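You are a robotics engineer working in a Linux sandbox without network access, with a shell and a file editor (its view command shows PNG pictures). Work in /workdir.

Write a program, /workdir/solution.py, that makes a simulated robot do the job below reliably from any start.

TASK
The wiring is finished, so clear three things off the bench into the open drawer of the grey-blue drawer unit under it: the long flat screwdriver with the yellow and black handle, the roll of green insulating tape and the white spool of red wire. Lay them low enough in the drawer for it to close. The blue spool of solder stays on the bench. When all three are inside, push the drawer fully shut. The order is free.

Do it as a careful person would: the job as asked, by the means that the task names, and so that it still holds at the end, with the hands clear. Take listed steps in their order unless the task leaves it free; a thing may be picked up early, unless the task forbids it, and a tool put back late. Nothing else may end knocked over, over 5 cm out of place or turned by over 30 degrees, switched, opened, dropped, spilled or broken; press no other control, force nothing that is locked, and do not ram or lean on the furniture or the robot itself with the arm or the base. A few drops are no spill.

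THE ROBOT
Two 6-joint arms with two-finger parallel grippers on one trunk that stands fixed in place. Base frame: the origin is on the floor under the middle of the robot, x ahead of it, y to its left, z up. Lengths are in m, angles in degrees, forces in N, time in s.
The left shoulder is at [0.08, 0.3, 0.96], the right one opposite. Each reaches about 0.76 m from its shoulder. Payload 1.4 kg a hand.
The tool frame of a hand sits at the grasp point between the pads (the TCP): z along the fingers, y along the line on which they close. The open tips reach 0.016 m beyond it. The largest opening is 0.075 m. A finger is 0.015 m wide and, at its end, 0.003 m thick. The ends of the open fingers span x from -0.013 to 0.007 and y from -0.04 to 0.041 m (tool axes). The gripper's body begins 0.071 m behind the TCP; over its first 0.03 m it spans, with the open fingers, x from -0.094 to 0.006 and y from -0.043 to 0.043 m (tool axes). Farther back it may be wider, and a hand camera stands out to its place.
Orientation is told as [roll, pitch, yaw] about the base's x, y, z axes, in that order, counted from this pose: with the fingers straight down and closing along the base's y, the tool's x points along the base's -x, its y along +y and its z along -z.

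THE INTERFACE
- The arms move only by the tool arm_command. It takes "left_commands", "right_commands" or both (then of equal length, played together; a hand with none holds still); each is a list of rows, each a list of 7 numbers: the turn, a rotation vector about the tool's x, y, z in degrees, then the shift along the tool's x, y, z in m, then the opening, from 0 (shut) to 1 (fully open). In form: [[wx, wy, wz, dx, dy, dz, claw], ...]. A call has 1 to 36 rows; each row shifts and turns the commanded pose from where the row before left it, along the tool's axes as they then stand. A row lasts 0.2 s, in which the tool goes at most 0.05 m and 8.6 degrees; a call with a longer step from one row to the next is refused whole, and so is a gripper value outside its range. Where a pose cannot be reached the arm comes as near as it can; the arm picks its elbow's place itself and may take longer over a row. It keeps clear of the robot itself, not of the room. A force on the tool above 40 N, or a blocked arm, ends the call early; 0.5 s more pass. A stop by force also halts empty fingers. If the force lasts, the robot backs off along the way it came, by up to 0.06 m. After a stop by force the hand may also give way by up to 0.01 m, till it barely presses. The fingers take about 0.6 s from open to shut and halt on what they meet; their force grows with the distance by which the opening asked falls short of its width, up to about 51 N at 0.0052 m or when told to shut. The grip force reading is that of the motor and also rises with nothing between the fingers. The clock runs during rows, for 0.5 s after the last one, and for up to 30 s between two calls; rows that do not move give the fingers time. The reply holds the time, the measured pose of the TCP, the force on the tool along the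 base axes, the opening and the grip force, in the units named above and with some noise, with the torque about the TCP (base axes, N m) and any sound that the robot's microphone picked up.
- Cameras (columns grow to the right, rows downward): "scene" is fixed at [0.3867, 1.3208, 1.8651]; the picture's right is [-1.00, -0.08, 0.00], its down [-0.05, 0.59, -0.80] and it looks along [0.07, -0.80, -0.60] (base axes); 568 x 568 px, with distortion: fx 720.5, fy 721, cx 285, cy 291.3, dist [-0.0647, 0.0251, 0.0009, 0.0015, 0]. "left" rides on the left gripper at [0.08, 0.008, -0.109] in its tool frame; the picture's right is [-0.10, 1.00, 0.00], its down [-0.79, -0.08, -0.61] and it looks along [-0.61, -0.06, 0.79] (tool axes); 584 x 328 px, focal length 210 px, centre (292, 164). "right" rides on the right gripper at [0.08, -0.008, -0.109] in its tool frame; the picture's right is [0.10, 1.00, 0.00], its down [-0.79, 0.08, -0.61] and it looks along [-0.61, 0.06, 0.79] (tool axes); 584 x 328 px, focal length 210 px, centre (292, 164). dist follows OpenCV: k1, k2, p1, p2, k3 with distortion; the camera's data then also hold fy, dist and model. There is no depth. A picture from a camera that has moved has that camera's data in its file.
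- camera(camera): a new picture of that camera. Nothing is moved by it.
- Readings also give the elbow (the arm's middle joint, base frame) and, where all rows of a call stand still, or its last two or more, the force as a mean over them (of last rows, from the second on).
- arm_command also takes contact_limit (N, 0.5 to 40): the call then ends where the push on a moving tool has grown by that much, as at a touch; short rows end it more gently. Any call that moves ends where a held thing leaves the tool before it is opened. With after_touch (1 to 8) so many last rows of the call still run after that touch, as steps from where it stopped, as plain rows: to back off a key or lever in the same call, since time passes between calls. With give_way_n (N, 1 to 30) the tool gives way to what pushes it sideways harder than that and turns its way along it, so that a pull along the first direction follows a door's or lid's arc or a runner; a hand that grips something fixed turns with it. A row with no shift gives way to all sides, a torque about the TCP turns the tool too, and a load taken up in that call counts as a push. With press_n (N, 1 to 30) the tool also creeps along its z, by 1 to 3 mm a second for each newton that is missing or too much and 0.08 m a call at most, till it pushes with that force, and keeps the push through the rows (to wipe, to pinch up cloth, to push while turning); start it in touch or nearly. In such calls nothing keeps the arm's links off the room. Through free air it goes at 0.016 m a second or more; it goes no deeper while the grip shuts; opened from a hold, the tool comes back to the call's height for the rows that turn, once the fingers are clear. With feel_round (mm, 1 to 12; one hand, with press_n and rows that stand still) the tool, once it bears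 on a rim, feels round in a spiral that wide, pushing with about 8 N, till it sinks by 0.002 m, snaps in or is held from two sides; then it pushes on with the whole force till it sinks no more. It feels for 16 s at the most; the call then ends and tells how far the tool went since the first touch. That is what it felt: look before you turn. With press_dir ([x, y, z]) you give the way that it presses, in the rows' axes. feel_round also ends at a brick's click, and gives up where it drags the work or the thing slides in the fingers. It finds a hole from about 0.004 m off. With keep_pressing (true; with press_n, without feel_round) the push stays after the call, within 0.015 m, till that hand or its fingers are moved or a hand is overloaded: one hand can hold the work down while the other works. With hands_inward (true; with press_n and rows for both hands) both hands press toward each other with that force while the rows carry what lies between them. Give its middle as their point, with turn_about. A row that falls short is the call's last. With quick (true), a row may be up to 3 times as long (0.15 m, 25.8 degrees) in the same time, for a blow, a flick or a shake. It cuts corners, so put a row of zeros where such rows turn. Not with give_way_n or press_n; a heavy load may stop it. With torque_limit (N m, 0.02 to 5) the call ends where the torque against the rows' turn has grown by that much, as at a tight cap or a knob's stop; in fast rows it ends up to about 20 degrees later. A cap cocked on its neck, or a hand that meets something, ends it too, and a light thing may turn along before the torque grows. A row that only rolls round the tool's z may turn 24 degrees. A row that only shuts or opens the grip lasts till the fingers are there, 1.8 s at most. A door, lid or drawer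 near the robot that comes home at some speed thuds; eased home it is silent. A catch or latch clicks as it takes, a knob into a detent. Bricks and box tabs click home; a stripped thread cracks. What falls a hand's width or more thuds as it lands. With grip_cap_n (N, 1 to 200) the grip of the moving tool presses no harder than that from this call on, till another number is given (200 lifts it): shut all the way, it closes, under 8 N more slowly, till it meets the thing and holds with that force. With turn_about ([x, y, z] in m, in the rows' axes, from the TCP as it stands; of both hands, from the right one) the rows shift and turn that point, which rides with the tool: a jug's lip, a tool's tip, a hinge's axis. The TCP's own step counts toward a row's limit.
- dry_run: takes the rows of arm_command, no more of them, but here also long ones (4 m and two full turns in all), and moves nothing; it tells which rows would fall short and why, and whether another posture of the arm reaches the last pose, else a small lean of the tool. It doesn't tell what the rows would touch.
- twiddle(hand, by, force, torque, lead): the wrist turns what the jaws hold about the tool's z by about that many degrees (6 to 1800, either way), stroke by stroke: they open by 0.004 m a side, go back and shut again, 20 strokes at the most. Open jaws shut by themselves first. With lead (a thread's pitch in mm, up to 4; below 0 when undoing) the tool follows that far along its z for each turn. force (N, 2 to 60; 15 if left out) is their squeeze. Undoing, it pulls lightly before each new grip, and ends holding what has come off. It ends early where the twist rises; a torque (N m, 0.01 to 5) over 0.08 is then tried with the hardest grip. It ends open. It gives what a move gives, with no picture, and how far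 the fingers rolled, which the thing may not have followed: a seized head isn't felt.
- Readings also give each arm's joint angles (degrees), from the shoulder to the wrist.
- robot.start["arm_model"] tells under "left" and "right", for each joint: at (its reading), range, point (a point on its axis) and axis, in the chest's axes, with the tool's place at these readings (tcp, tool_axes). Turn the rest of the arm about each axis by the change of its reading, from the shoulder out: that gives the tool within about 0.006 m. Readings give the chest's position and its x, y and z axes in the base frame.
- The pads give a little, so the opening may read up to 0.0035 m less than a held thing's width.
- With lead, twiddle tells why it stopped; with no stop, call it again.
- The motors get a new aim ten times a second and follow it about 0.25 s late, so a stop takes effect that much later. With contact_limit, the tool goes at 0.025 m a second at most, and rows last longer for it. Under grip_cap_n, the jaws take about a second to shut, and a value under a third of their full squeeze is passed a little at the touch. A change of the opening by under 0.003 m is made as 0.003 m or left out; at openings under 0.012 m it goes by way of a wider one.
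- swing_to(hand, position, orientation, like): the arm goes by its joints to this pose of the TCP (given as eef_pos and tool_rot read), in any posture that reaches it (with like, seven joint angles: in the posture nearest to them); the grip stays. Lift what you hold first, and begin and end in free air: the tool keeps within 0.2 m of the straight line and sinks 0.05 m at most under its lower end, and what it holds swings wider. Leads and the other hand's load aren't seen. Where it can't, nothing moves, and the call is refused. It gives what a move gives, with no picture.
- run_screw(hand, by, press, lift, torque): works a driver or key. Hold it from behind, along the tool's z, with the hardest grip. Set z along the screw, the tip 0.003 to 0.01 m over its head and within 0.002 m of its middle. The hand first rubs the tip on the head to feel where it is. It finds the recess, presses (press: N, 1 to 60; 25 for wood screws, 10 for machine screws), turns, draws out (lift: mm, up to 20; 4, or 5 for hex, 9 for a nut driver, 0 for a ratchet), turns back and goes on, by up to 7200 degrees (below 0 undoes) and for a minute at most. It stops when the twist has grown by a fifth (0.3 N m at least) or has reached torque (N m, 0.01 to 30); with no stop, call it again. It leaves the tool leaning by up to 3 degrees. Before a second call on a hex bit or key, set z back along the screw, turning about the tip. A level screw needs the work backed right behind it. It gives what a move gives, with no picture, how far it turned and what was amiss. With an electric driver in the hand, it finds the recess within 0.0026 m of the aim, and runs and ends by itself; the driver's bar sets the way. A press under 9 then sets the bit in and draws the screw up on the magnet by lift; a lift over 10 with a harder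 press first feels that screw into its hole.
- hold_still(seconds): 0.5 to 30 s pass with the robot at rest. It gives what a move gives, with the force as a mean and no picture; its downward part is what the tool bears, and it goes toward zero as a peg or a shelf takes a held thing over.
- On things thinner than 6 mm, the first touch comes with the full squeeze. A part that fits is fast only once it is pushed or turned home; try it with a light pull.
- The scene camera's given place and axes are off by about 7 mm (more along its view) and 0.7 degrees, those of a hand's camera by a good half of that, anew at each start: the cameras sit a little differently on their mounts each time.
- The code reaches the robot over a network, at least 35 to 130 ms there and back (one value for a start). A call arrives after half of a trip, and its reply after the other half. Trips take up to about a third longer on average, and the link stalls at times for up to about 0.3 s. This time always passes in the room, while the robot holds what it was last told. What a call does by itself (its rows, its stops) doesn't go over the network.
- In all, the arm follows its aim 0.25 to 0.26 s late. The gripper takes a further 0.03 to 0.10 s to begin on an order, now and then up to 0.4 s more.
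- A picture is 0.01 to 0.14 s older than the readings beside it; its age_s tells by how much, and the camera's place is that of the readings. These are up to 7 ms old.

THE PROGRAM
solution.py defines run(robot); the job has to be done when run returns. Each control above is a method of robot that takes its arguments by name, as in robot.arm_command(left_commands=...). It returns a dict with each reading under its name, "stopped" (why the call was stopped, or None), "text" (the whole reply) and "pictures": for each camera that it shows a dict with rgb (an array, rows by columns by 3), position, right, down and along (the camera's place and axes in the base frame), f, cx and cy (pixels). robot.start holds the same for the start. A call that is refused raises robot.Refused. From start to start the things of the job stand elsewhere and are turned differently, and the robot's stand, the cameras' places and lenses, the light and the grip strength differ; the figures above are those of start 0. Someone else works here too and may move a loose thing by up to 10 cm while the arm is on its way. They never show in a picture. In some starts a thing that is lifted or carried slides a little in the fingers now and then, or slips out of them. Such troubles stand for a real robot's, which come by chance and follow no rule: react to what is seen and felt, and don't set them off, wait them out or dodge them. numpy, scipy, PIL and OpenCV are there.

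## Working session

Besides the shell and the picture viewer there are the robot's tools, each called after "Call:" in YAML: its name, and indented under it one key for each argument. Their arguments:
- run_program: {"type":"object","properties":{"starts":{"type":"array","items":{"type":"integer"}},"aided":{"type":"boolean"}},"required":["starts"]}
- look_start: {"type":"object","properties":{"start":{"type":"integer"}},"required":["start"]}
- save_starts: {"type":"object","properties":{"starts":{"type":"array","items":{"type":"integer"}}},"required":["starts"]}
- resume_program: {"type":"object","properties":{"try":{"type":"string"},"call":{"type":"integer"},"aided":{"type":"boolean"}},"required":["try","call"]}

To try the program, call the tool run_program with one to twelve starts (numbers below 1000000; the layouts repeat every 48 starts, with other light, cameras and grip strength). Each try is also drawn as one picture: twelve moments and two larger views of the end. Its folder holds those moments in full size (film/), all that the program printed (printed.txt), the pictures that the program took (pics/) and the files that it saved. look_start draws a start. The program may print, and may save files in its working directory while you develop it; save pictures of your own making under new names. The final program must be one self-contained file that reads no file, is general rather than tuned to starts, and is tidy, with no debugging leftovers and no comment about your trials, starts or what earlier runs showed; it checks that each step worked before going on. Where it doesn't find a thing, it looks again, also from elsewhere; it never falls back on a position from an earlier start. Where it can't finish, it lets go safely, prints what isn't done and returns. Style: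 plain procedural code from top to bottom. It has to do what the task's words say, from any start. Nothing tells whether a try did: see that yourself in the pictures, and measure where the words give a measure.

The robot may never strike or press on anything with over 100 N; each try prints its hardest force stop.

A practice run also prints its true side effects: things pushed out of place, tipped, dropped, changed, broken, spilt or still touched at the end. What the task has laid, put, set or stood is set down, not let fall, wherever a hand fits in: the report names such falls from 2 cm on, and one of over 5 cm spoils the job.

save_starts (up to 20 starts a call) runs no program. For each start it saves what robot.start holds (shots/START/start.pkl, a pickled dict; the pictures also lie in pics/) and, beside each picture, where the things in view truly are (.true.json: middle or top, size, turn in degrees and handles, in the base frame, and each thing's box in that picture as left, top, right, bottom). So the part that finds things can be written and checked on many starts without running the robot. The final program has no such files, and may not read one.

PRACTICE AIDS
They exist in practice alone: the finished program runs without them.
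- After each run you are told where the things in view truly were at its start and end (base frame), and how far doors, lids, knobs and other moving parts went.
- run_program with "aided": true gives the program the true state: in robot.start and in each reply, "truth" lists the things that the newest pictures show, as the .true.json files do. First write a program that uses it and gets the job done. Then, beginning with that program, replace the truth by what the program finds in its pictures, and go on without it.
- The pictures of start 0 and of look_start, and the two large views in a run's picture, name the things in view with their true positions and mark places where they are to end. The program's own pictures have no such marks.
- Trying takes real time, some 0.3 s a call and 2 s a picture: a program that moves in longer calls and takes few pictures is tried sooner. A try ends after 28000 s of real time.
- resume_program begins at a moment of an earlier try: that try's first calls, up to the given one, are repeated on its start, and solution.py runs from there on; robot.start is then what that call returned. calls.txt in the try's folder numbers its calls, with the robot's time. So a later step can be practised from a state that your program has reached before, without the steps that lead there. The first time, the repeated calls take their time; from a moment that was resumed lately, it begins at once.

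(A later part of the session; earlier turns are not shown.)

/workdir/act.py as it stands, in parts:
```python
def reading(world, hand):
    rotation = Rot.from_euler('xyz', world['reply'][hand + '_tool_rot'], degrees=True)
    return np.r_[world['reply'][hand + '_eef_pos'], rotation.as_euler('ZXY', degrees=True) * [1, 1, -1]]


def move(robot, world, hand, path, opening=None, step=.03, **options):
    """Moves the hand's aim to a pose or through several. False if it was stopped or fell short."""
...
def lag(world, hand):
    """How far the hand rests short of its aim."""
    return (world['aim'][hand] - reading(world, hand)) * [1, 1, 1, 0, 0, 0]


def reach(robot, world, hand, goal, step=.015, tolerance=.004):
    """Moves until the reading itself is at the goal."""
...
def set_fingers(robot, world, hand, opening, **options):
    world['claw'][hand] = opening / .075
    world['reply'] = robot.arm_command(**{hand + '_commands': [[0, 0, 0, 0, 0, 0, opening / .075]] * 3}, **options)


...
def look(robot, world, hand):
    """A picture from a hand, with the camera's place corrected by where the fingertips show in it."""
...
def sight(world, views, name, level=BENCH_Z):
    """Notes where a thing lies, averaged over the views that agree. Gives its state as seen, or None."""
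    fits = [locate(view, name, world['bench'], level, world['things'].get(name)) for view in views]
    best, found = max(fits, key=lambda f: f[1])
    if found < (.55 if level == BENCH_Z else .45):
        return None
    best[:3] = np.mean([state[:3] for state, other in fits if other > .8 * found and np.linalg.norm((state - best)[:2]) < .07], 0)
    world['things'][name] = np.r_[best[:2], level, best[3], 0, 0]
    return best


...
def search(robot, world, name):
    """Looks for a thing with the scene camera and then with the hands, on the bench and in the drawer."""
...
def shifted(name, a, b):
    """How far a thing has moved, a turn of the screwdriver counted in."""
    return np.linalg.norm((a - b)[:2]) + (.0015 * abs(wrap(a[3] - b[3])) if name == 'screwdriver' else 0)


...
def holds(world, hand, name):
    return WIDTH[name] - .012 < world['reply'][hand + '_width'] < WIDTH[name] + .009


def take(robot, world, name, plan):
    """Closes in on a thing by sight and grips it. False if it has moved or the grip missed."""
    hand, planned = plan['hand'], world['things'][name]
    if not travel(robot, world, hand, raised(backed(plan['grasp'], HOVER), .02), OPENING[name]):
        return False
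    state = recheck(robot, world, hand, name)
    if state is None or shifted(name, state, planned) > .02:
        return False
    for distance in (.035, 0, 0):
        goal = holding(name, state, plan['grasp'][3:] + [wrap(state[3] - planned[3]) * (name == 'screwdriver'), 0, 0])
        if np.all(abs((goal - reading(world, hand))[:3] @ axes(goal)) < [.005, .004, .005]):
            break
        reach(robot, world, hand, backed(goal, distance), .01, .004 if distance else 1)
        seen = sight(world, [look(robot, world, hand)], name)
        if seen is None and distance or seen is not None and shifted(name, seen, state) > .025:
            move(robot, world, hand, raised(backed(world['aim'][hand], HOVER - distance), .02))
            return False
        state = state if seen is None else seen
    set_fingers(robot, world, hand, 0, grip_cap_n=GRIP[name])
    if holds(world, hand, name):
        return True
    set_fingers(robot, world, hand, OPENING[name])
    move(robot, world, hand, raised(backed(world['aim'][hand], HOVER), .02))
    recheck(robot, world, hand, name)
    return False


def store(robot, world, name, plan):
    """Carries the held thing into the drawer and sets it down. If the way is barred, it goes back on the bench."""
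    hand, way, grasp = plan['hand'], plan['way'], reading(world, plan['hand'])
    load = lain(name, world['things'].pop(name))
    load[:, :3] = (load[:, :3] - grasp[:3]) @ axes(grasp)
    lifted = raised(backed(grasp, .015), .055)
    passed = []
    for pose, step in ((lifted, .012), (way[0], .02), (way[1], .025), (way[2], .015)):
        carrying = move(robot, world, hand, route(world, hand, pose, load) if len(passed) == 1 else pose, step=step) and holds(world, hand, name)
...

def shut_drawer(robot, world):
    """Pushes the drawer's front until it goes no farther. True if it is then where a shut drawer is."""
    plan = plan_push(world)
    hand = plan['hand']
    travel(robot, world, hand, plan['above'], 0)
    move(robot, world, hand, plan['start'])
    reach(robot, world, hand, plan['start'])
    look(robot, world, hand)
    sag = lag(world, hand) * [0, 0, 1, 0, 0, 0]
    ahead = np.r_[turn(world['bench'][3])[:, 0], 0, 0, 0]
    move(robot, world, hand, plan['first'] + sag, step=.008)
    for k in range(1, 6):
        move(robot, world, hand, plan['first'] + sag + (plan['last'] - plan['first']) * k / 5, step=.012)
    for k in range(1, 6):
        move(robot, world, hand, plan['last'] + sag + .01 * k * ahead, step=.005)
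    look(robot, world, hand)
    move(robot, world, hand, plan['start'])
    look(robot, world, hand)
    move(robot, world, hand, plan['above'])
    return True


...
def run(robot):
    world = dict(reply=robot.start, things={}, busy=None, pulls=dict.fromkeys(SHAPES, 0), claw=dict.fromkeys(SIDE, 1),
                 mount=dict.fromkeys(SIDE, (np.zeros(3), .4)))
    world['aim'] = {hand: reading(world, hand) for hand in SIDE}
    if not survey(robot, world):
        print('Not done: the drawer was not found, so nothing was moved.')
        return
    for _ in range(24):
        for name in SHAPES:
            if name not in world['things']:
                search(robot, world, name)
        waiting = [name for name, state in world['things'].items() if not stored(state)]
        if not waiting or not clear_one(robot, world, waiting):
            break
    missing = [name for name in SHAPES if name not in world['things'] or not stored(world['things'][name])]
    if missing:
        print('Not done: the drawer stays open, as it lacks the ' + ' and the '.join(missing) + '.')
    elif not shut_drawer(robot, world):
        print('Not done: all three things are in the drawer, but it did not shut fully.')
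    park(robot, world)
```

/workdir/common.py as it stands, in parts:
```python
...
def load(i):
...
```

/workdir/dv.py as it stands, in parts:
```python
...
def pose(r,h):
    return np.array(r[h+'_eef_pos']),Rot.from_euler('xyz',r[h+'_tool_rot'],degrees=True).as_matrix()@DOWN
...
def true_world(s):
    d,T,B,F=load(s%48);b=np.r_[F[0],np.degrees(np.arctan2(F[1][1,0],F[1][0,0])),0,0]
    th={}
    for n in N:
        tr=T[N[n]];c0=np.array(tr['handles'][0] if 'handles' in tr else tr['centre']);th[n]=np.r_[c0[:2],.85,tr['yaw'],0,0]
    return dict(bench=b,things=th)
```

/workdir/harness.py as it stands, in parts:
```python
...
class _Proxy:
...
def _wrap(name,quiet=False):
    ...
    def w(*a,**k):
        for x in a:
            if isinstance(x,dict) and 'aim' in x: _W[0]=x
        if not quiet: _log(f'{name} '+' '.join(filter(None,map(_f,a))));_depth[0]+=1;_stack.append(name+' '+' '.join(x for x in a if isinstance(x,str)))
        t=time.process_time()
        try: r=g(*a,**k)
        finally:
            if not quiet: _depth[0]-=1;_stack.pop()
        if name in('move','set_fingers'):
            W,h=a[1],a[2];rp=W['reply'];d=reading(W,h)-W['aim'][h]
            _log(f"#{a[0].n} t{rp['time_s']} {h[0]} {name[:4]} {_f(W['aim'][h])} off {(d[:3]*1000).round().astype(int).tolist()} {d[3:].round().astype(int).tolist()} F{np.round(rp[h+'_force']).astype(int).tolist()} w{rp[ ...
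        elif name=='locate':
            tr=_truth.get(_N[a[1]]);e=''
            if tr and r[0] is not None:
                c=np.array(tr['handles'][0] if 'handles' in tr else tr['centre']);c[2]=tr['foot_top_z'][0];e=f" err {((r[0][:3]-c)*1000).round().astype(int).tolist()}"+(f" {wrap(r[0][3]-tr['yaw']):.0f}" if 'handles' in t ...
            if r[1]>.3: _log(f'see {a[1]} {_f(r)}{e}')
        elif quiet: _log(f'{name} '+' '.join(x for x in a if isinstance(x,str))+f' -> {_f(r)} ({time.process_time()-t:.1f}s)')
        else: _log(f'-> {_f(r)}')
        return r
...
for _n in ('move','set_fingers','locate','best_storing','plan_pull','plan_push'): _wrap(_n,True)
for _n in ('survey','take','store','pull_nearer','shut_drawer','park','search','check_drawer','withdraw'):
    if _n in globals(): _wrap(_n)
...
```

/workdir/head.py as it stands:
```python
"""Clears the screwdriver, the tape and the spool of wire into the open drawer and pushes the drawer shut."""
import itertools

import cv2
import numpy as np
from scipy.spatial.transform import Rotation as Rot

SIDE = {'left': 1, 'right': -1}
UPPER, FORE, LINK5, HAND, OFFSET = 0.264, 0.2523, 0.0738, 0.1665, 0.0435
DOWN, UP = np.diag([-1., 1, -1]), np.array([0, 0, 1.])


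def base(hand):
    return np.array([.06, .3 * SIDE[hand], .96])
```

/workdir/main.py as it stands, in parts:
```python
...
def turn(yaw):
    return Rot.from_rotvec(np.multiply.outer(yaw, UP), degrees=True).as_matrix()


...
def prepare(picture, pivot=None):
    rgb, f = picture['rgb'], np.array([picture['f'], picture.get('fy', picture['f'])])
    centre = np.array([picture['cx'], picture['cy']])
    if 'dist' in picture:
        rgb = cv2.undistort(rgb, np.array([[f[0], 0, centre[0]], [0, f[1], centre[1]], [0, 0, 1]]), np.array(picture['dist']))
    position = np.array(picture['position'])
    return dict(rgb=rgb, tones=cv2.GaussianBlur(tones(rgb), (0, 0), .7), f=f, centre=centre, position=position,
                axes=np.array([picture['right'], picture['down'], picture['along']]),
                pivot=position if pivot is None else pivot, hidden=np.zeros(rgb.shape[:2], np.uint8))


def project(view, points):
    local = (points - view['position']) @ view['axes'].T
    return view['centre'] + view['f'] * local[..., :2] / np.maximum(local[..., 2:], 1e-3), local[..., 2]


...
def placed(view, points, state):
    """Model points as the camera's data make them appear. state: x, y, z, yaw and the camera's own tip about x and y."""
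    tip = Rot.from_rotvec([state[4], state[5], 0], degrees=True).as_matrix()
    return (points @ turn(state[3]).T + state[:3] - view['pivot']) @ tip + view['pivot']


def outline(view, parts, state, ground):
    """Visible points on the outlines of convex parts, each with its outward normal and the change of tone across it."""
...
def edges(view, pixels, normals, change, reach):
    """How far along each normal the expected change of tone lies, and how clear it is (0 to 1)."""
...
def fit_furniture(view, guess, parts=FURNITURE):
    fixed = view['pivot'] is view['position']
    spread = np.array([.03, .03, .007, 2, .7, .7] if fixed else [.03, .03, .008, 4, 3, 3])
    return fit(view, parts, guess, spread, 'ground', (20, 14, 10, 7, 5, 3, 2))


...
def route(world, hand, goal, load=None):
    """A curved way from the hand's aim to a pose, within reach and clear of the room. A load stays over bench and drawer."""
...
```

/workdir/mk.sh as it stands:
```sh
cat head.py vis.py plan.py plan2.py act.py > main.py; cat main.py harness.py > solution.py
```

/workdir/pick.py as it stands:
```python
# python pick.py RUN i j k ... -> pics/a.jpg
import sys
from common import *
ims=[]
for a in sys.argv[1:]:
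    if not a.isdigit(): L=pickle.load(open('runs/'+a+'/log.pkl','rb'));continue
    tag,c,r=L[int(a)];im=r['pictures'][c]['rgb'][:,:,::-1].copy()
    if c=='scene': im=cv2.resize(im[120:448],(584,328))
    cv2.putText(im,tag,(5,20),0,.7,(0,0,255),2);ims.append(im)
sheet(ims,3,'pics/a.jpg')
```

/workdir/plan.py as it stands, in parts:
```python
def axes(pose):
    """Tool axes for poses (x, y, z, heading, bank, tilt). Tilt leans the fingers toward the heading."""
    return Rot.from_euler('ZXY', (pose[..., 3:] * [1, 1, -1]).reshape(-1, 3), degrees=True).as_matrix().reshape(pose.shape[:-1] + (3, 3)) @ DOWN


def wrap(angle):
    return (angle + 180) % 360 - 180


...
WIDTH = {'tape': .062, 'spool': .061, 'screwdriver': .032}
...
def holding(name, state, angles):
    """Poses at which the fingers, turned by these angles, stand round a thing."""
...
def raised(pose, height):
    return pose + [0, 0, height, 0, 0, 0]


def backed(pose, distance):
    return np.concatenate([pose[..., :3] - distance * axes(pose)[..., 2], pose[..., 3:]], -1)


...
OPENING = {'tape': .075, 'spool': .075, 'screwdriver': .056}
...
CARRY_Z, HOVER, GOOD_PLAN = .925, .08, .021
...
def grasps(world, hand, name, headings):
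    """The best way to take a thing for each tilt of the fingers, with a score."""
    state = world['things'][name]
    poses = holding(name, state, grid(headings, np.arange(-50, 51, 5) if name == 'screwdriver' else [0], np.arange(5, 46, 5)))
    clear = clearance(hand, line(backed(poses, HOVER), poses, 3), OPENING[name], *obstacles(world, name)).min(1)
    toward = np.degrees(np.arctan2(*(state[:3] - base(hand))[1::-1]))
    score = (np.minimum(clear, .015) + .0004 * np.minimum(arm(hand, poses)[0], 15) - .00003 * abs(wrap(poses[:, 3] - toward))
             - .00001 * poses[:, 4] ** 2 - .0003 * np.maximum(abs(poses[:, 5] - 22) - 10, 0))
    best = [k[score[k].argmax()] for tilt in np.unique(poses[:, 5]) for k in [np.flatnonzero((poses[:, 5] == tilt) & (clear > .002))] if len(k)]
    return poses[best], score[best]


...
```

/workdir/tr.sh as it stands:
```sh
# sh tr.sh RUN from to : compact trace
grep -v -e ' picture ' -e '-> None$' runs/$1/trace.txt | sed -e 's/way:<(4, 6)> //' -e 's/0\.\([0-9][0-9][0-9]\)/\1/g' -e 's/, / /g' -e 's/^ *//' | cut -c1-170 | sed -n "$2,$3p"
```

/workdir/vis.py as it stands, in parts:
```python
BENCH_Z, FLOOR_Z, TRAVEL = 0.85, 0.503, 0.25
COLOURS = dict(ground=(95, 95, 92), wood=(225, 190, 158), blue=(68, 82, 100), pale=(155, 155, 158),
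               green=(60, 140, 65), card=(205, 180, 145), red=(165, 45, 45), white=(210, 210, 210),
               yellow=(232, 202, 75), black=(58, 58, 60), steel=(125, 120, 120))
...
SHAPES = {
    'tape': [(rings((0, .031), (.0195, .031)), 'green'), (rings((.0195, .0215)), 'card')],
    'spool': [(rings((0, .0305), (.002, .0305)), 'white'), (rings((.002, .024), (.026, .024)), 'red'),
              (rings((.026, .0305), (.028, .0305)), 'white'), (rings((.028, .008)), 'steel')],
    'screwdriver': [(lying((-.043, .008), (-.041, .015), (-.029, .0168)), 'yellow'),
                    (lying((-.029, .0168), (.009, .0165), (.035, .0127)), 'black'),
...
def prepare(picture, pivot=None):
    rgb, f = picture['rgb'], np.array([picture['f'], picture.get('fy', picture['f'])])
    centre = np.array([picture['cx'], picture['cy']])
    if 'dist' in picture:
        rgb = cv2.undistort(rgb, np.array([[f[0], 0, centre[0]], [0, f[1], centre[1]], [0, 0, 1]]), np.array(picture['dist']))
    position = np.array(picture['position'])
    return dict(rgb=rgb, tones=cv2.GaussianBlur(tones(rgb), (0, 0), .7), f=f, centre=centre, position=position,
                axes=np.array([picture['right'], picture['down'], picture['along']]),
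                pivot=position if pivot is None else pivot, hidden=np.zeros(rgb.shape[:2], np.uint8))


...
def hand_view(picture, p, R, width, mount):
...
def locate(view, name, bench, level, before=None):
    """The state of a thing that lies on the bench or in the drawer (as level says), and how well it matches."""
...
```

View /workdir/pics/a.jpg

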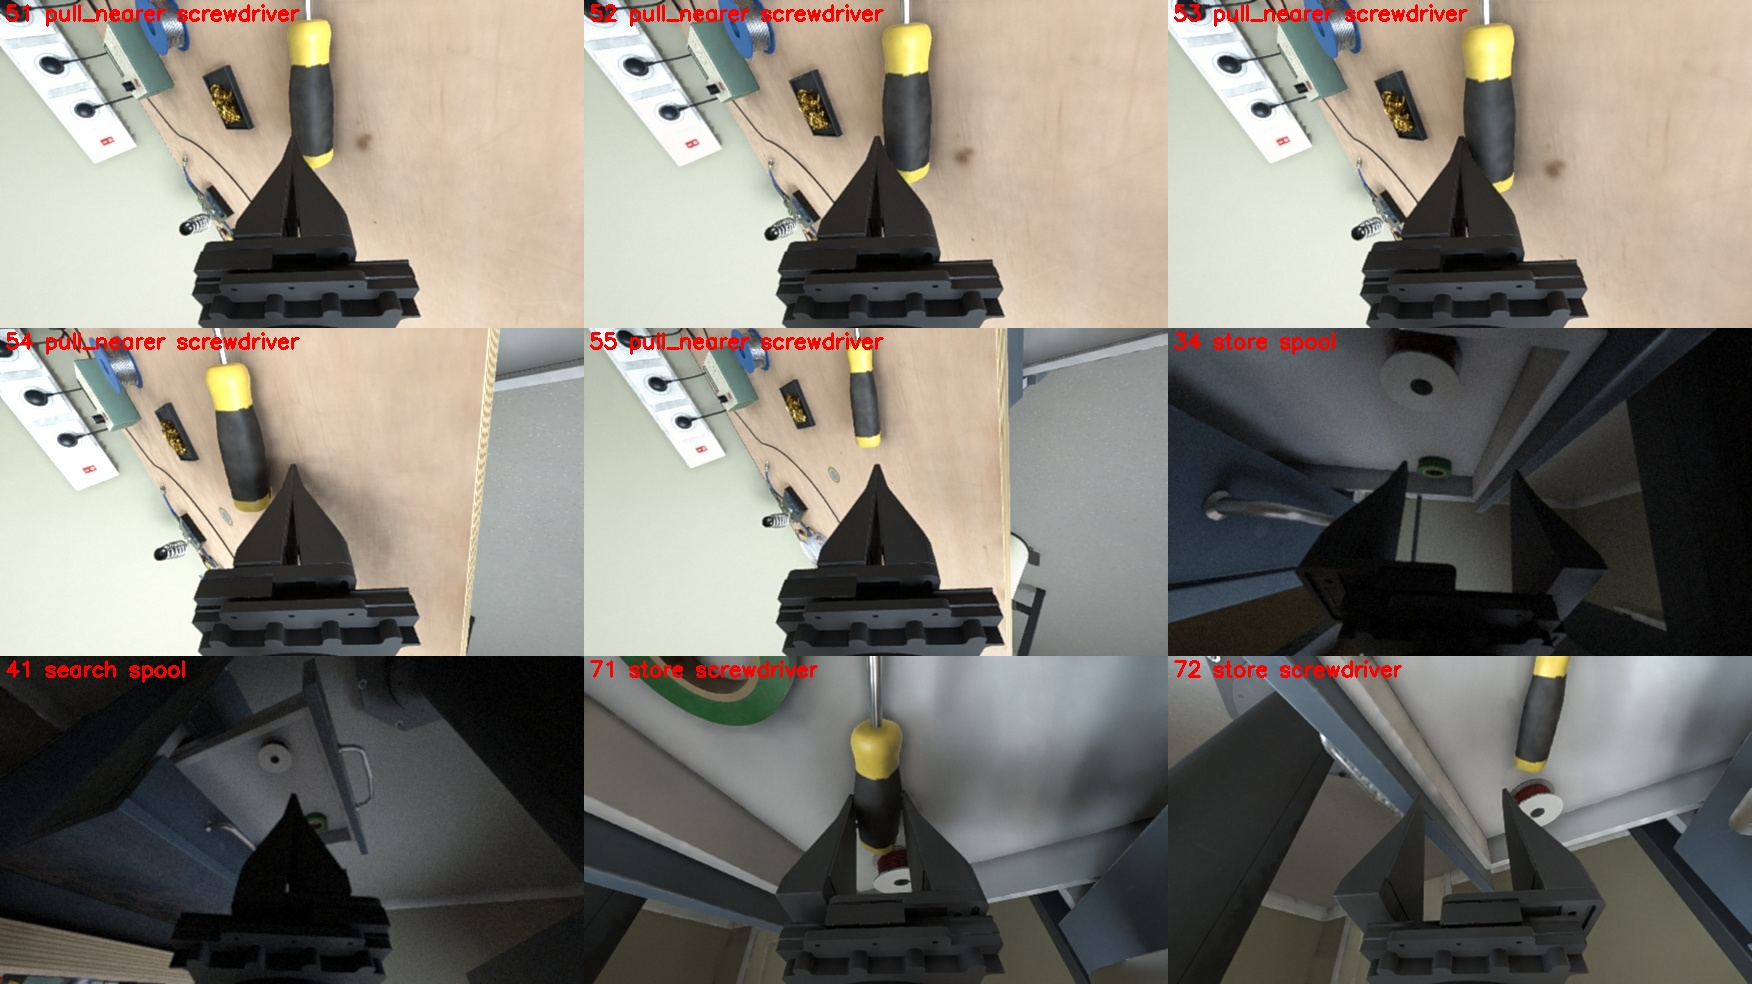

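```bash
cd /workdir && python - <<'EOF'
s=open('vis.py').read()
s=s.replace("red=(165, 45, 45)","red=(90, 28, 28)")
s=s.replace("""    rgb, f = picture['rgb'], np.array([picture['f'], picture.get('fy', picture['f'])])
    centre = np.array([picture['cx'], picture['cy']])
""","""    rgb = cv2.convertScaleAbs(picture['rgb'], alpha=np.clip(190 / (np.percentile(picture['rgb'], 97) + 1), 1, 3))
    f, centre = np.array([picture['f'], picture.get('fy', picture['f'])]), np.array([picture['cx'], picture['cy']])
""")
open('vis.py','w').write(s)

s=open('plan.py').read()
s=s.replace("- .00001 * poses[:, 4] ** 2 -","- .00001 * poses[:, 4] ** 2 - .001 * np.maximum(abs(poses[:, 4]) - 25, 0) -")
open('plan.py','w').write(s)

s=open('act.py').read()
old=s[s.index("    for distance in (.035, 0, 0):"):s.index("    set_fingers(robot, world, hand, 0, grip_cap_n")]
new='''    for stage, distance in enumerate((.035, 0, 0)):
        goal = holding(name, state, plan['grasp'][3:] + [wrap(state[3] - planned[3]) * (name == 'screwdriver'), 0, 0])
        miss = (goal - reading(world, hand))[:3] @ axes(goal)
        if stage == 2 and (np.all(abs(miss) < [.006, .004, .006]) or lag(world, hand)[2] < -.016):
            break
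        reach(robot, world, hand, backed(goal, distance), .01, .004 if distance else 1)
        seen = sight(world, [look(robot, world, hand)], name)
        if seen is None and distance or seen is not None and shifted(name, seen, state) > .025:
            move(robot, world, hand, raised(backed(world['aim'][hand], HOVER - distance), .02))
            return False
        state = state if seen is None else seen
'''
s=s.replace(old,new)
s=s.replace('''def store(robot''','''def set_down(robot, world, hand, name, pose):
    """Lowers the held thing to about a pose until it is felt to rest, lets go and lifts the hand off it."""
    reach(robot, world, hand, raised(pose, .035))
    move(robot, world, hand, raised(world['aim'][hand], -.015), step=.006)
    free = lag(world, hand)[2]
    for _ in range(8):
        if not move(robot, world, hand, raised(world['aim'][hand], -.005)) or free - lag(world, hand)[2] > .005:
            break
    look(robot, world, hand)
    move(robot, world, hand, raised(world['aim'][hand], .008), min(WIDTH[name] + .014, .075), step=.002)
    move(robot, world, hand, raised(backed(world['aim'][hand], .015), .04), step=.01)


def store(robot''')
old=s[s.index("        if holds(world, hand, name):\n            move(robot, world, hand, route("):s.index("def shut_drawer")]
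new='''        if holds(world, hand, name):
            move(robot, world, hand, route(world, hand, lifted, load), step=.02)
            set_down(robot, world, hand, name, grasp)
        move(robot, world, hand, raised(backed(world['aim'][hand], .03), .03), OPENING[name])
        sight(world, [look(robot, world, hand)], name)
        return
    set_down(robot, world, hand, name, way[3])
    world['things'][name] = plan['state']
    views = [look(robot, world, hand)]
    move(robot, world, hand, way[1], step=.015)
    if sight(world, views + [look(robot, world, hand)], name, FLOOR_Z) is None:
        del world['things'][name]
    move(robot, world, hand, way[0])


'''
s=s.replace(old,new)
s=s.replace("""    for _ in range(24):
        for name in SHAPES:
            if name not in world['things']:
                search(robot, world, name)
""","""    searches = dict.fromkeys(SHAPES, 0)
    for _ in range(30):
        for name in SHAPES:
            if name not in world['things'] and searches[name] < 4:
                searches[name] += 1
                search(robot, world, name)
""")
open('act.py','w').write(s)
s=open('harness.py').read()
s=s.replace("c[2]=tr['foot_top_z'][0];","c[2]=.85 if tr['centre'][2]>.7 else .503;")
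s=s.replace("'search','check_drawer'","'search','set_down','check_drawer'")
open('harness.py','w').write(s)
EOF
sh mk.sh; cat > t20.py <<'EOF'
from dv import *
def hv(c,r):
    p,R=pose(r['reading'],c)
    return hand_view(r['pictures'][c],p,R,r['reading'][c+'_width'],np.zeros(3))
for run,s in (('011_start25',25),('011_start0',0)):
    L=pickle.load(open(f'runs/{run}/log.pkl','rb'));w=true_world(s)
    for k,(t,c,r) in enumerate(L[:42]):
        if c=='scene' or 'spool' not in t: continue
        low=r['reading'][c+'_eef_pos'][2]<.8
        st,f=locate(hv(c,r),'spool',w['bench'],FLOOR_Z if low else BENCH_Z,np.array([.427,-.125,.503,0,0,0]) if low else None)
        if f>0: print(t,low,round(f,2),st[:3].round(3),end=' | ')
EOF
python t20.py
```

```text
20 pull_nearer spool False 0.95 [ 0.704 -0.219  0.849] | 21 pull_nearer spool False 0.98 [ 0.705 -0.221  0.851] | 22 pull_nearer spool False 0.93 [ 0.706 -0.221  0.85 ] | 23 pull_nearer spool False 0.94 [ 0.713 -0.219  0.85 ] | 24 pull_nearer spool False 0.85 [ 0.674 -0.226  0.85 ] | 25 pull_nearer spool False 0.96 [ 0.653 -0.232  0.85 ] | 26 take spool False 0.9 [ 0.655 -0.233  0.849] | 27 take spool False 0.89 [ 0.657 -0.233  0.85 ] | 28 take spool False 0.82 [ 0.656 -0.232  0.851] | 29 store spool False 0.13 [ 0.702 -0.222  0.865] | 31 store spool True 0.35 [0.383 0.091 0.502] | 32 store spool True 0.3 [0.428 0.04  0.498] | 33 store spool True 0.25 [ 0.429 -0.138  0.51 ] | 34 store spool True 0.49 [ 0.423 -0.122  0.503] | 41 search spool True 0.59 [ 0.429 -0.118  0.501] | 14 take spool False 0.97 [ 0.622 -0.232  0.851] | 15 take spool False 0.87 [ 0.624 -0.23   0.852] | 16 take spool False 0.8 [ 0.624 -0.229  0.853] | 17 store spool False 0.19 [ 0.674 -0.214  0.86 ] | 19 store spool True 0.28 [0.377 0.07  0.501] | 20 store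 spool True 0.35 [ 0.422 -0.052  0.514] | 21 store spool True 0.19 [ 0.434 -0.147  0.512] | 22 store spool True 0.48 [ 0.425 -0.123  0.503] | 26 search spool False 0.12 [0.446 0.259 0.848] | 29 search spool True 0.55 [ 0.43  -0.121  0.502] | 
```

```bash
cd /workdir && sed -i "s/(.55 if level == BENCH_Z else .45)/(.55 if level == BENCH_Z else .4)/" act.py && sh mk.sh
```

```text
(no output)
```

Call:
run_program:
  starts: [0,41]
  aided: true

```text
start 0: the program ran to its end; ended at 208 s after 134 calls; force stops 2, the hardest at 40 N; side effects: none; picture: runs/012_start0/film.png
truly, at the start (base frame, m): flat screwdriver middle [0.577, 0.1, 0.865], turned -115.0 degrees; second drawer inside top [0.548, -0.02, 0.503], turned -90.0 degrees; insulating tape middle [0.621, 0.314, 0.859], turned 124.0 degrees; spool of red wire middle [0.627, -0.232, 0.864], turned -46.0 degrees; second drawer middle [0.491, -0.02, 0.511], slid to 0.25 (shut 0.0, open 0.395); new brass piezo disc middle [0.805, 0.22, 0.85], turned -90.0 degrees
truly, at the end (base frame, m): flat screwdriver middle [0.733, 0.027, 0.518], turned 38.0 degrees; insulating tape middle [0.684, 0.083, 0.512], turned 27.0 degrees; spool of red wire middle [0.677, -0.121, 0.517], turned 21.0 degrees; second drawer middle [0.741, -0.02, 0.511], slid to -0.0 (shut 0.0, open 0.395)
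truly, parts that move: second drawer slides from 0 (shut) to 395 (open) mm: 250 at the start, -0 to 250.4 on the way, -0 at the end; top drawer slides from 0 (shut) to 395 (open) mm: 0 at the start, 0 to 0 on the way, 0 at the end; third drawer slides from 0 (shut) to 395 (open) mm: 0 at the start, 0 to 0 on the way, 0 at the end; bottom drawer slides from 0 (shut) to 395 (open) mm: 0 at the start, 0 to 0 on the way, 0 at the end; glue gun trigger turns from 0 (shut) to 24 (open) degrees: -0 at the start, -0 to -0 on the way, -0 at the end

start 41: the program ran to its end; ended at 124 s after 82 calls; force stops 0; side effects: none; picture: runs/012_start41/film.png
truly, at the start (base frame, m): flat screwdriver middle [0.728, -0.064, 0.865], turned -159.0 degrees; second drawer inside top [0.598, -0.07, 0.503], turned -90.0 degrees; insulating tape middle [0.64, 0.142, 0.859], turned -163.0 degrees; spool of red wire middle [0.628, -0.224, 0.864], turned 78.0 degrees; second drawer middle [0.541, -0.07, 0.511], slid to 0.25 (shut 0.0, open 0.395)
truly, at the end (base frame, m): flat screwdriver middle [0.728, -0.064, 0.865], turned -159.0 degrees; second drawer inside top [0.598, -0.07, 0.503], turned -90.0 degrees; insulating tape middle [0.467, 0.024, 0.512], turned 134.0 degrees; spool of red wire middle [0.472, -0.174, 0.517], turned 162.0 degrees; second drawer middle [0.541, -0.07, 0.511], slid to 0.2503 (shut 0.0, open 0.395)
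truly, parts that move: second drawer slides from 0 (shut) to 395 (open) mm: 250 at the start, 250 to 250.3 on the way, 250.3 at the end; glue gun trigger turns from 0 (shut) to 24 (open) degrees: -0 at the start, -0 to -0 on the way, -0 at the end; top drawer slides from 0 (shut) to 395 (open) mm: 0 at the start, 0 to 0 on the way, 0 at the end; third drawer slides from 0 (shut) to 395 (open) mm: 0 at the start, 0 to 0 on the way, 0 at the end; bottom drawer slides from 0 (shut) to 395 (open) mm: 0 at the start, 0 to 0 on the way, 0 at the end; amplifier gain knob turns from 0 (shut) to 270 (open) degrees: 0 at the start, 0 to 0 on the way, 0 at the end
Not done: the drawer stays open, as it lacks the screwdriver.
```

```bash
cd /workdir && sh tr.sh 012_start0 1 400 | awk '/^set_down screw/{s=1} s' | cut -c1-150; grep STOPPED runs/012_start0/trace.txt | cut -c1-150; echo; sh tr.sh 012_start41 1 400 | grep -e 'screwdriver' | cut -c1-150
```

```text
  #127 t188.8 r move [0.546 -0.171 0.523 91 -49 30] off [0, 0, 0] [0, 0, 0] F[0, 1, 0] w0.0 g0 elb90 STOPPED
  #128 t191.9 r move [0.546 -0.168 0.509 91 -44 31] off [0, 0, 0] [0, 0, 0] F[1, 2, -5] w0.0 g0 elb86 STOPPED

see screwdriver ([812 015 850 -159 0 -0],656) err [28 58 0] 0
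see screwdriver ([740 -032 850 12 -0 1],821) err [-44 11 0] 171
see screwdriver ([750 -062 849 -161 0 -1],435) err [-34 -19 -1] -2
best_storing screwdriver -> None (0.0s)
best_storing screwdriver -> None (0.0s)
best_storing screwdriver -> None (0.0s)
best_storing screwdriver -> None (0.0s)
plan_pull screwdriver -> {score:-260 hand:right first:[725 -036 887 111 -66 0] last:[616 -049 887 111 -66 0]} (0.2s)
pull_nearer screwdriver {score:-260 hand:right first:[725 -036 887 111 -66 0] last:[616 -049 887 111 -66 0]}
see screwdriver ([802 -045 845 -160 0 -6],543) err [18 -2 -5] -1
search screwdriver
see screwdriver ([812 015 850 -159 0 -0],658) err [28 58 0] -0
best_storing screwdriver -> None (0.0s)
plan_pull screwdriver -> None (0.2s)
```

```bash
cd /workdir && sh tr.sh 012_start0 1 400 | tail -48 | cut -c1-190;  grep -e 'picture' runs/012_start41/trace.txt | awk '{printf "%s:%s ",$1,$3}'; grep -e 'picture' runs/012_start0/trace.txt | tail -5
```

```text
see screwdriver ([621 218 850 -112 1 -1],688) err [7 5 0] 4
#92 t131.1 l set_ [618 208 861 68 -20 25] off [-2 -4 15] [-1 0 0] F[-3 1 4] w33.5 g30 elb62
-> True
store screwdriver {score:034 clear:020 hand:left grasp:[617 212 869 69 -20 25] state:[428 -022 503 60 0 0]}
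#93 t133.0 l move [610 200 944 68 -20 25] off [-1 2 -10] [0 1 0] F[-2 1 -3] w33.5 g30 elb49
#95 t140.1 l move [398 -009 925 -120 10 25] off [0 -3 -8] [0 -1 0] F[4 -4 0] w33.5 g30 elb78
#97 t143.3 l move [398 -009 615 -120 10 25] off [-5 2 -1] [0 -1 0] F[-5 2 4] w33.5 g31 elb93
#99 t145.2 l move [435 -009 563 -120 10 25] off [-2 -2 2] [0 0 0] F[-8 4 6] w33.5 g30 elb75
set_down left screwdriver [435 -009 522 -120 10 25]
#101 t146.0 l move [437 -007 555 -120 10 25] off [-2 -2 1] [0 0 0] F[-5 3 3] w33.5 g30 elb73
#102 t147.1 l move [437 -007 540 -120 10 25] off [-2 -1 2] [0 -1 0] F[-3 1 2] w33.5 g30 elb71
#103 t147.9 l move [437 -007 535 -120 10 25] off [-4 0 1] [0 -1 0] F[-3 2 3] w33.5 g30 elb70
#104 t148.6 l move [437 -007 530 -120 10 25] off [-3 0 1] [0 -1 0] F[-5 1 3] w33.5 g30 elb69
#105 t149.4 l move [437 -007 525 -120 10 25] off [-3 0 5] [0 -1 0] F[-5 3 6] w33.5 g30 elb68
#106 t150.1 l move [437 -007 520 -120 10 25] off [-3 0 9] [0 -1 0] F[-6 4 9] w33.5 g30 elb67
#108 t151.8 l move [437 -007 528 -120 10 25] off [3 -5 3] [0 0 0] F[2 -2 -1] w46.4 g0 elb67
#109 t153.5 l move [438 -000 582 -120 10 25] off [-3 -1 -6] [0 -1 0] F[3 -2 -5] w46.4 g0 elb77
#111 t154.9 l move [398 -009 615 -120 10 25] off [-2 1 -6] [0 -1 0] F[4 -2 -6] w46.4 g0 elb91
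see screwdriver ([429 -015 501 44 -1 1],844) err [-6 -5 -2] 6 tilt22
see screwdriver ([427 -014 504 44 -2 2],937) err [-8 -4 1] 6 tilt22
#113 t157.9 l move [398 -009 925 -120 10 25] off [1 -1 -7] [0 -1 0] F[0 2 -4] w46.4 g0 elb78
shut_drawer 
plan_push  -> {score:039 clear:019 room:14.559 hand:right above:[278 -161 932 90 -15 0] start:[278 -161 557 90 -15 0] first:[313 -161 557 90 -15 0] last:[556 -170 550 90 
park 
#114 t165.9 l move [180 560 990 65 0 0] off [2 -3 1] [0 0 1] F[0 -2 0] w0.0 g20 elb89
#115 t172.3 r move [278 -161 932 90 -15 0] off [-1 -4 -2] [0 0 0] F[-2 -4 -2] w0.0 g17 elb123
#116 t175.5 r move [278 -161 557 90 -15 0] off [-2 0 1] [0 0 1] F[-1 1 3] w0.0 g17 elb130
#117 t176.2 r move [280 -161 557 90 -15 0] off [-1 2 0] [0 0 1] F[0 1 2] w0.0 g17 elb129
#119 t177.8 r move [313 -161 557 90 -15 0] off [-9 -3 -2] [0 1 0] F[-3 0 1] w0.0 g16 elb124
#120 t179.4 r move [362 -163 556 90 -23 6] off [-25 -8 -6] [1 5 -1] F[-4 2 5] w0.0 g16 elb125
#121 t180.9 r move [411 -165 554 90 -31 12] off [-25 -10 -11] [1 5 -2] F[-4 0 5] w0.0 g16 elb122
#122 t182.5 r move [459 -167 553 90 -39 18] off [-24 -10 -14] [1 5 -2] F[-4 0 4] w0.0 g17 elb116
#123 t184.0 r move [508 -169 551 90 -47 24] off [-22 -9 -17] [1 5 -1] F[-3 0 4] w0.0 g17 elb107
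#124 >> ['heard: click']
#124 t185.6 r move [556 -170 550 90 -55 30] off [-8 -4 -9] [0 2 -1] F[-2 -1 0] w0.0 g16 elb94
#125 t186.7 r move [566 -170 550 90 -55 30] off [-18 -3 -13] [1 3 -1] F[-4 -2 2] w0.0 g16 elb92
#126 t187.9 r move [576 -170 550 90 -55 30] off [-27 -2 -21] [1 5 0] F[-9 -2 8] w0.0 g16 elb90
#127 >> ['stopped in row 3 (right hand): the force on the tool passed its limit at 40 N (the readings are from after the stop); the commanded pose is now the measured one
#127 t188.8 r move [546 -171 523 91 -49 30] off [0 0 0] [0 0 0] F[0 1 0] w0.0 g0 elb90 STOPPED
#128 >> ['stopped in row 12 (right hand): the force on the tool passed its limit at 40 N (the readings are from after the stop); the commanded pose is now the measured on
#128 t191.9 r move [546 -168 509 91 -44 31] off [0 0 0] [0 0 0] F[1 2 -5] w0.0 g0 elb86 STOPPED
#129 t195.6 r move [606 -171 550 90 -55 30] off [-54 2 -46] [2 11 0] F[-17 -2 13] w0.0 g0 elb83
#131 t198.4 r move [278 -161 557 90 -15 0] off [0 0 -7] [0 -1 -1] F[1 0 -2] w0.0 g0 elb128
#133 t201.7 r move [278 -161 932 90 -15 0] off [-7 3 -6] [0 -1 -1] F[-2 -2 -2] w0.0 g0 elb124
-> True
park 
#134 t208.1 r move [180 -560 990 -65 0 0] off [-11 6 -1] [0 1 1] F[-1 3 -2] w0.0 g0 elb92
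bench [278 -021 -000 -0 0 0] mount {left:([-006 001 004],666) right:([003 001 -004],600)}
#2:0 #4:1 #7:2 #9:3 #11:4 #13:5 #16:6 #18:7 #21:8 #23:9 #25:10 #27:11 #36:12 #39:13 #41:14 #45:15 #47:16 #49:17 #51:18 #54:19 #56:20 #58:21 #60:22 #69:23 #72:24 #74:25 #79:26 #82:27   #110 picture 37 left
  #112 picture 38 left
  #118 picture 39 right
  #130 picture 40 right
  #132 picture 41 right
```

```bash
cd /workdir && python pick.py 012_start41 0 2 3 4 26 27 012_start0 39 40 41 && sh tr.sh 012_start41 1 400 | tail -14 | cut -c1-150
```

```text
plan_pull screwdriver -> {score:-260 hand:right first:[725 -036 887 111 -66 0] last:[616 -049 887 111 -66 0]} (0.2s)
pull_nearer screwdriver {score:-260 hand:right first:[725 -036 887 111 -66 0] last:[616 -049 887 111 -66 0]}
park 
#76 t105.2 l move [180 560 990 65 0 0] off [2 -2 1] [-1 0 0] F[-2 -6 -4] w0.0 g18 elb88
#78 t114.6 r move [660 -062 957 111 -66 0] off [-2 -3 3] [0 0 0] F[-8 -5 0] w0.0 g14 elb86
see screwdriver ([802 -045 845 -160 0 -6],543) err [18 -2 -5] -1
search screwdriver
park 
#81 t124.2 r move [180 -560 990 -65 0 0] off [-2 1 1] [0 -1 0] F[-1 3 -1] w0.0 g15 elb88
see screwdriver ([812 015 850 -159 0 -0],658) err [28 58 0] -0
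best_storing screwdriver -> None (0.0s)
plan_pull screwdriver -> None (0.2s)
park 
bench [320 -078 -000 0 0 0] mount {left:([-009 -001 003],621) right:([003 -002 -004],617)}
```

View /workdir/pics/a.jpg

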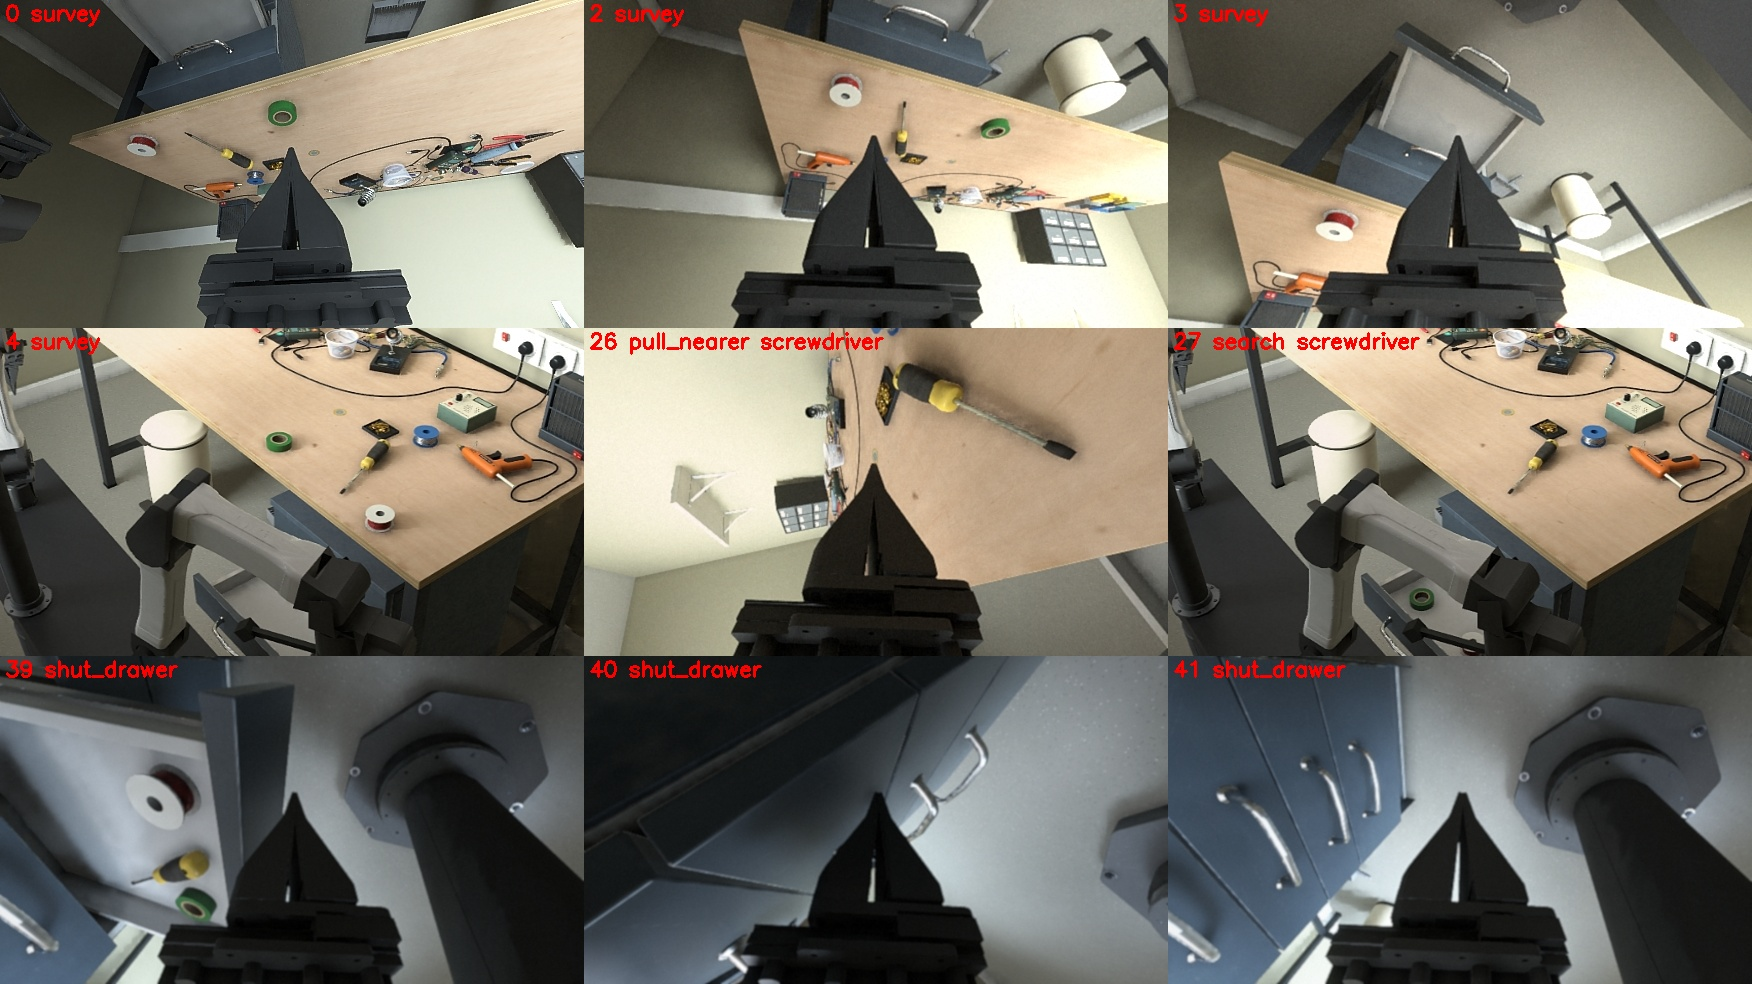

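```bash
cd /workdir && cat >> dv.py <<'EOF'
def hv(c,r):
    if c=='scene': return prepare(r['pictures'][c])
    p,R=pose(r['reading'],c)
    return hand_view(r['pictures'][c],p,R,r['reading'][c+'_width'],np.zeros(3))
def getlog(run): return pickle.load(open(f'runs/{run}/log.pkl','rb'))
EOF
cat > t21.py <<'EOF'
from dv import *
ims=[]
for run,k,g in (('012_start41',26,None),('011_start25',55,[.649,.109,.85,-105,0,0]),('011_start25',65,[.657,.114,.85,-103,0,0]),('012_start41',4,None)):
    w=true_world(int(run.split('start')[1]));t,c,r=getlog(run)[k];v=hv(c,r)
    st,f=locate(v,'screwdriver',w['bench'],BENCH_Z,w['things']['screwdriver'] if g is None else np.array(g));print(st.round(3),f)
    parts=SHAPES['screwdriver']
    if (v['position']-st[:3])@turn(st[3])[:,0]<0: parts=parts[::-1]
    P,n,ch=outline(v,parts,st,'wood');px=project(v,placed(v,P,st))[0];sh,cl=edges(v,px,n,ch,2)
    K=3 if c!='scene' else 7;m=px.mean(0);o=np.clip(m-[300/K,250/K],0,None).astype(int)
    im=cv2.resize(v['rgb'][o[1]:o[1]+500//K,o[0]:o[0]+600//K,::-1],None,fx=K,fy=K,interpolation=cv2.INTER_CUBIC)
    for u,s_,c_ in zip(px,sh,cl): cv2.circle(im,tuple(int(x) for x in ((u-o+.5)*K-.5)),2,(0,0,255) if abs(s_)>1.2 else (255*(1-float(c_)),255*float(c_),0),-1)
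    ims.append(cv2.copyMakeBorder(im,0,500-im.shape[0],0,600-im.shape[1],0))
cv2.imwrite('pics/a.jpg',np.vstack([np.hstack(ims[:2]),np.hstack(ims[2:])]))
EOF
python t21.py
cat > t22.py <<'EOF'
from dv import *
E=[]
for s in range(48):
    d,T,B,F=load(s);w=true_world(s);v=prepare(d['pictures']['scene'])
    b=w['bench'];st,f,_=fit_furniture(v,b+[.005,-.005,0,2,0,0])
    raw={n:locate(v,n,b,BENCH_Z) for n in SHAPES}
    v['position']=v['pivot']=v['position']+b[:3]-st[:3];v['axes']=v['axes']@Rot.from_rotvec([st[4],st[5],0],degrees=True).as_matrix().T
    for n in SHAPES:
        x,g=locate(v,n,b,BENCH_Z)
        if g>.5 and raw[n][1]>.5: E.append([s,f,np.linalg.norm((raw[n][0]-w['things'][n])[:2]),np.linalg.norm((x-w['things'][n])[:2])])
E=np.array(E);print(len(E),np.percentile(E[:,2:],[50,90,100],axis=0).round(3));print(E[E[:,3]>.02].round(3))
EOF
python t22.py
```

```text
[ 8.01000e-01 -4.80000e-02  8.46000e-01 -1.59635e+02  2.47000e-01
 -5.18100e+00] 0.5559946
[   0.651    0.109    0.855 -105.262    1.333    3.954] 0.68043613
[   0.652    0.114    0.856 -103.239    0.199   -0.416] 0.592978
[ 8.12000e-01  1.50000e-02  8.50000e-01 -1.58969e+02  0.00000e+00
 -0.00000e+00] 0.6558267
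122 [[0.016 0.006]
 [0.034 0.023]
 [0.065 0.052]]
[[2.00e+00 6.17e-01 7.00e-03 2.30e-02]
 [3.00e+00 4.19e-01 1.40e-02 2.40e-02]
 [3.00e+00 4.19e-01 2.20e-02 3.00e-02]
 [1.40e+01 2.65e-01 1.80e-02 2.30e-02]
 [1.50e+01 4.38e-01 2.50e-02 2.50e-02]
 [1.50e+01 4.38e-01 3.40e-02 5.20e-02]
 [1.90e+01 6.52e-01 8.00e-03 2.10e-02]
 [2.30e+01 5.95e-01 1.10e-02 3.80e-02]
 [2.30e+01 5.95e-01 1.70e-02 3.70e-02]
 [3.10e+01 6.25e-01 1.40e-02 2.40e-02]
 [3.10e+01 6.25e-01 1.50e-02 2.00e-02]
 [3.30e+01 2.90e-01 4.40e-02 5.00e-02]
 [3.30e+01 2.90e-01 3.40e-02 2.10e-02]
 [3.60e+01 6.01e-01 1.10e-02 3.20e-02]
 [3.60e+01 6.01e-01 1.60e-02 2.40e-02]
 [4.20e+01 4.82e-01 1.90e-02 2.10e-02]
 [4.40e+01 4.99e-01 4.00e-03 2.30e-02]]
```

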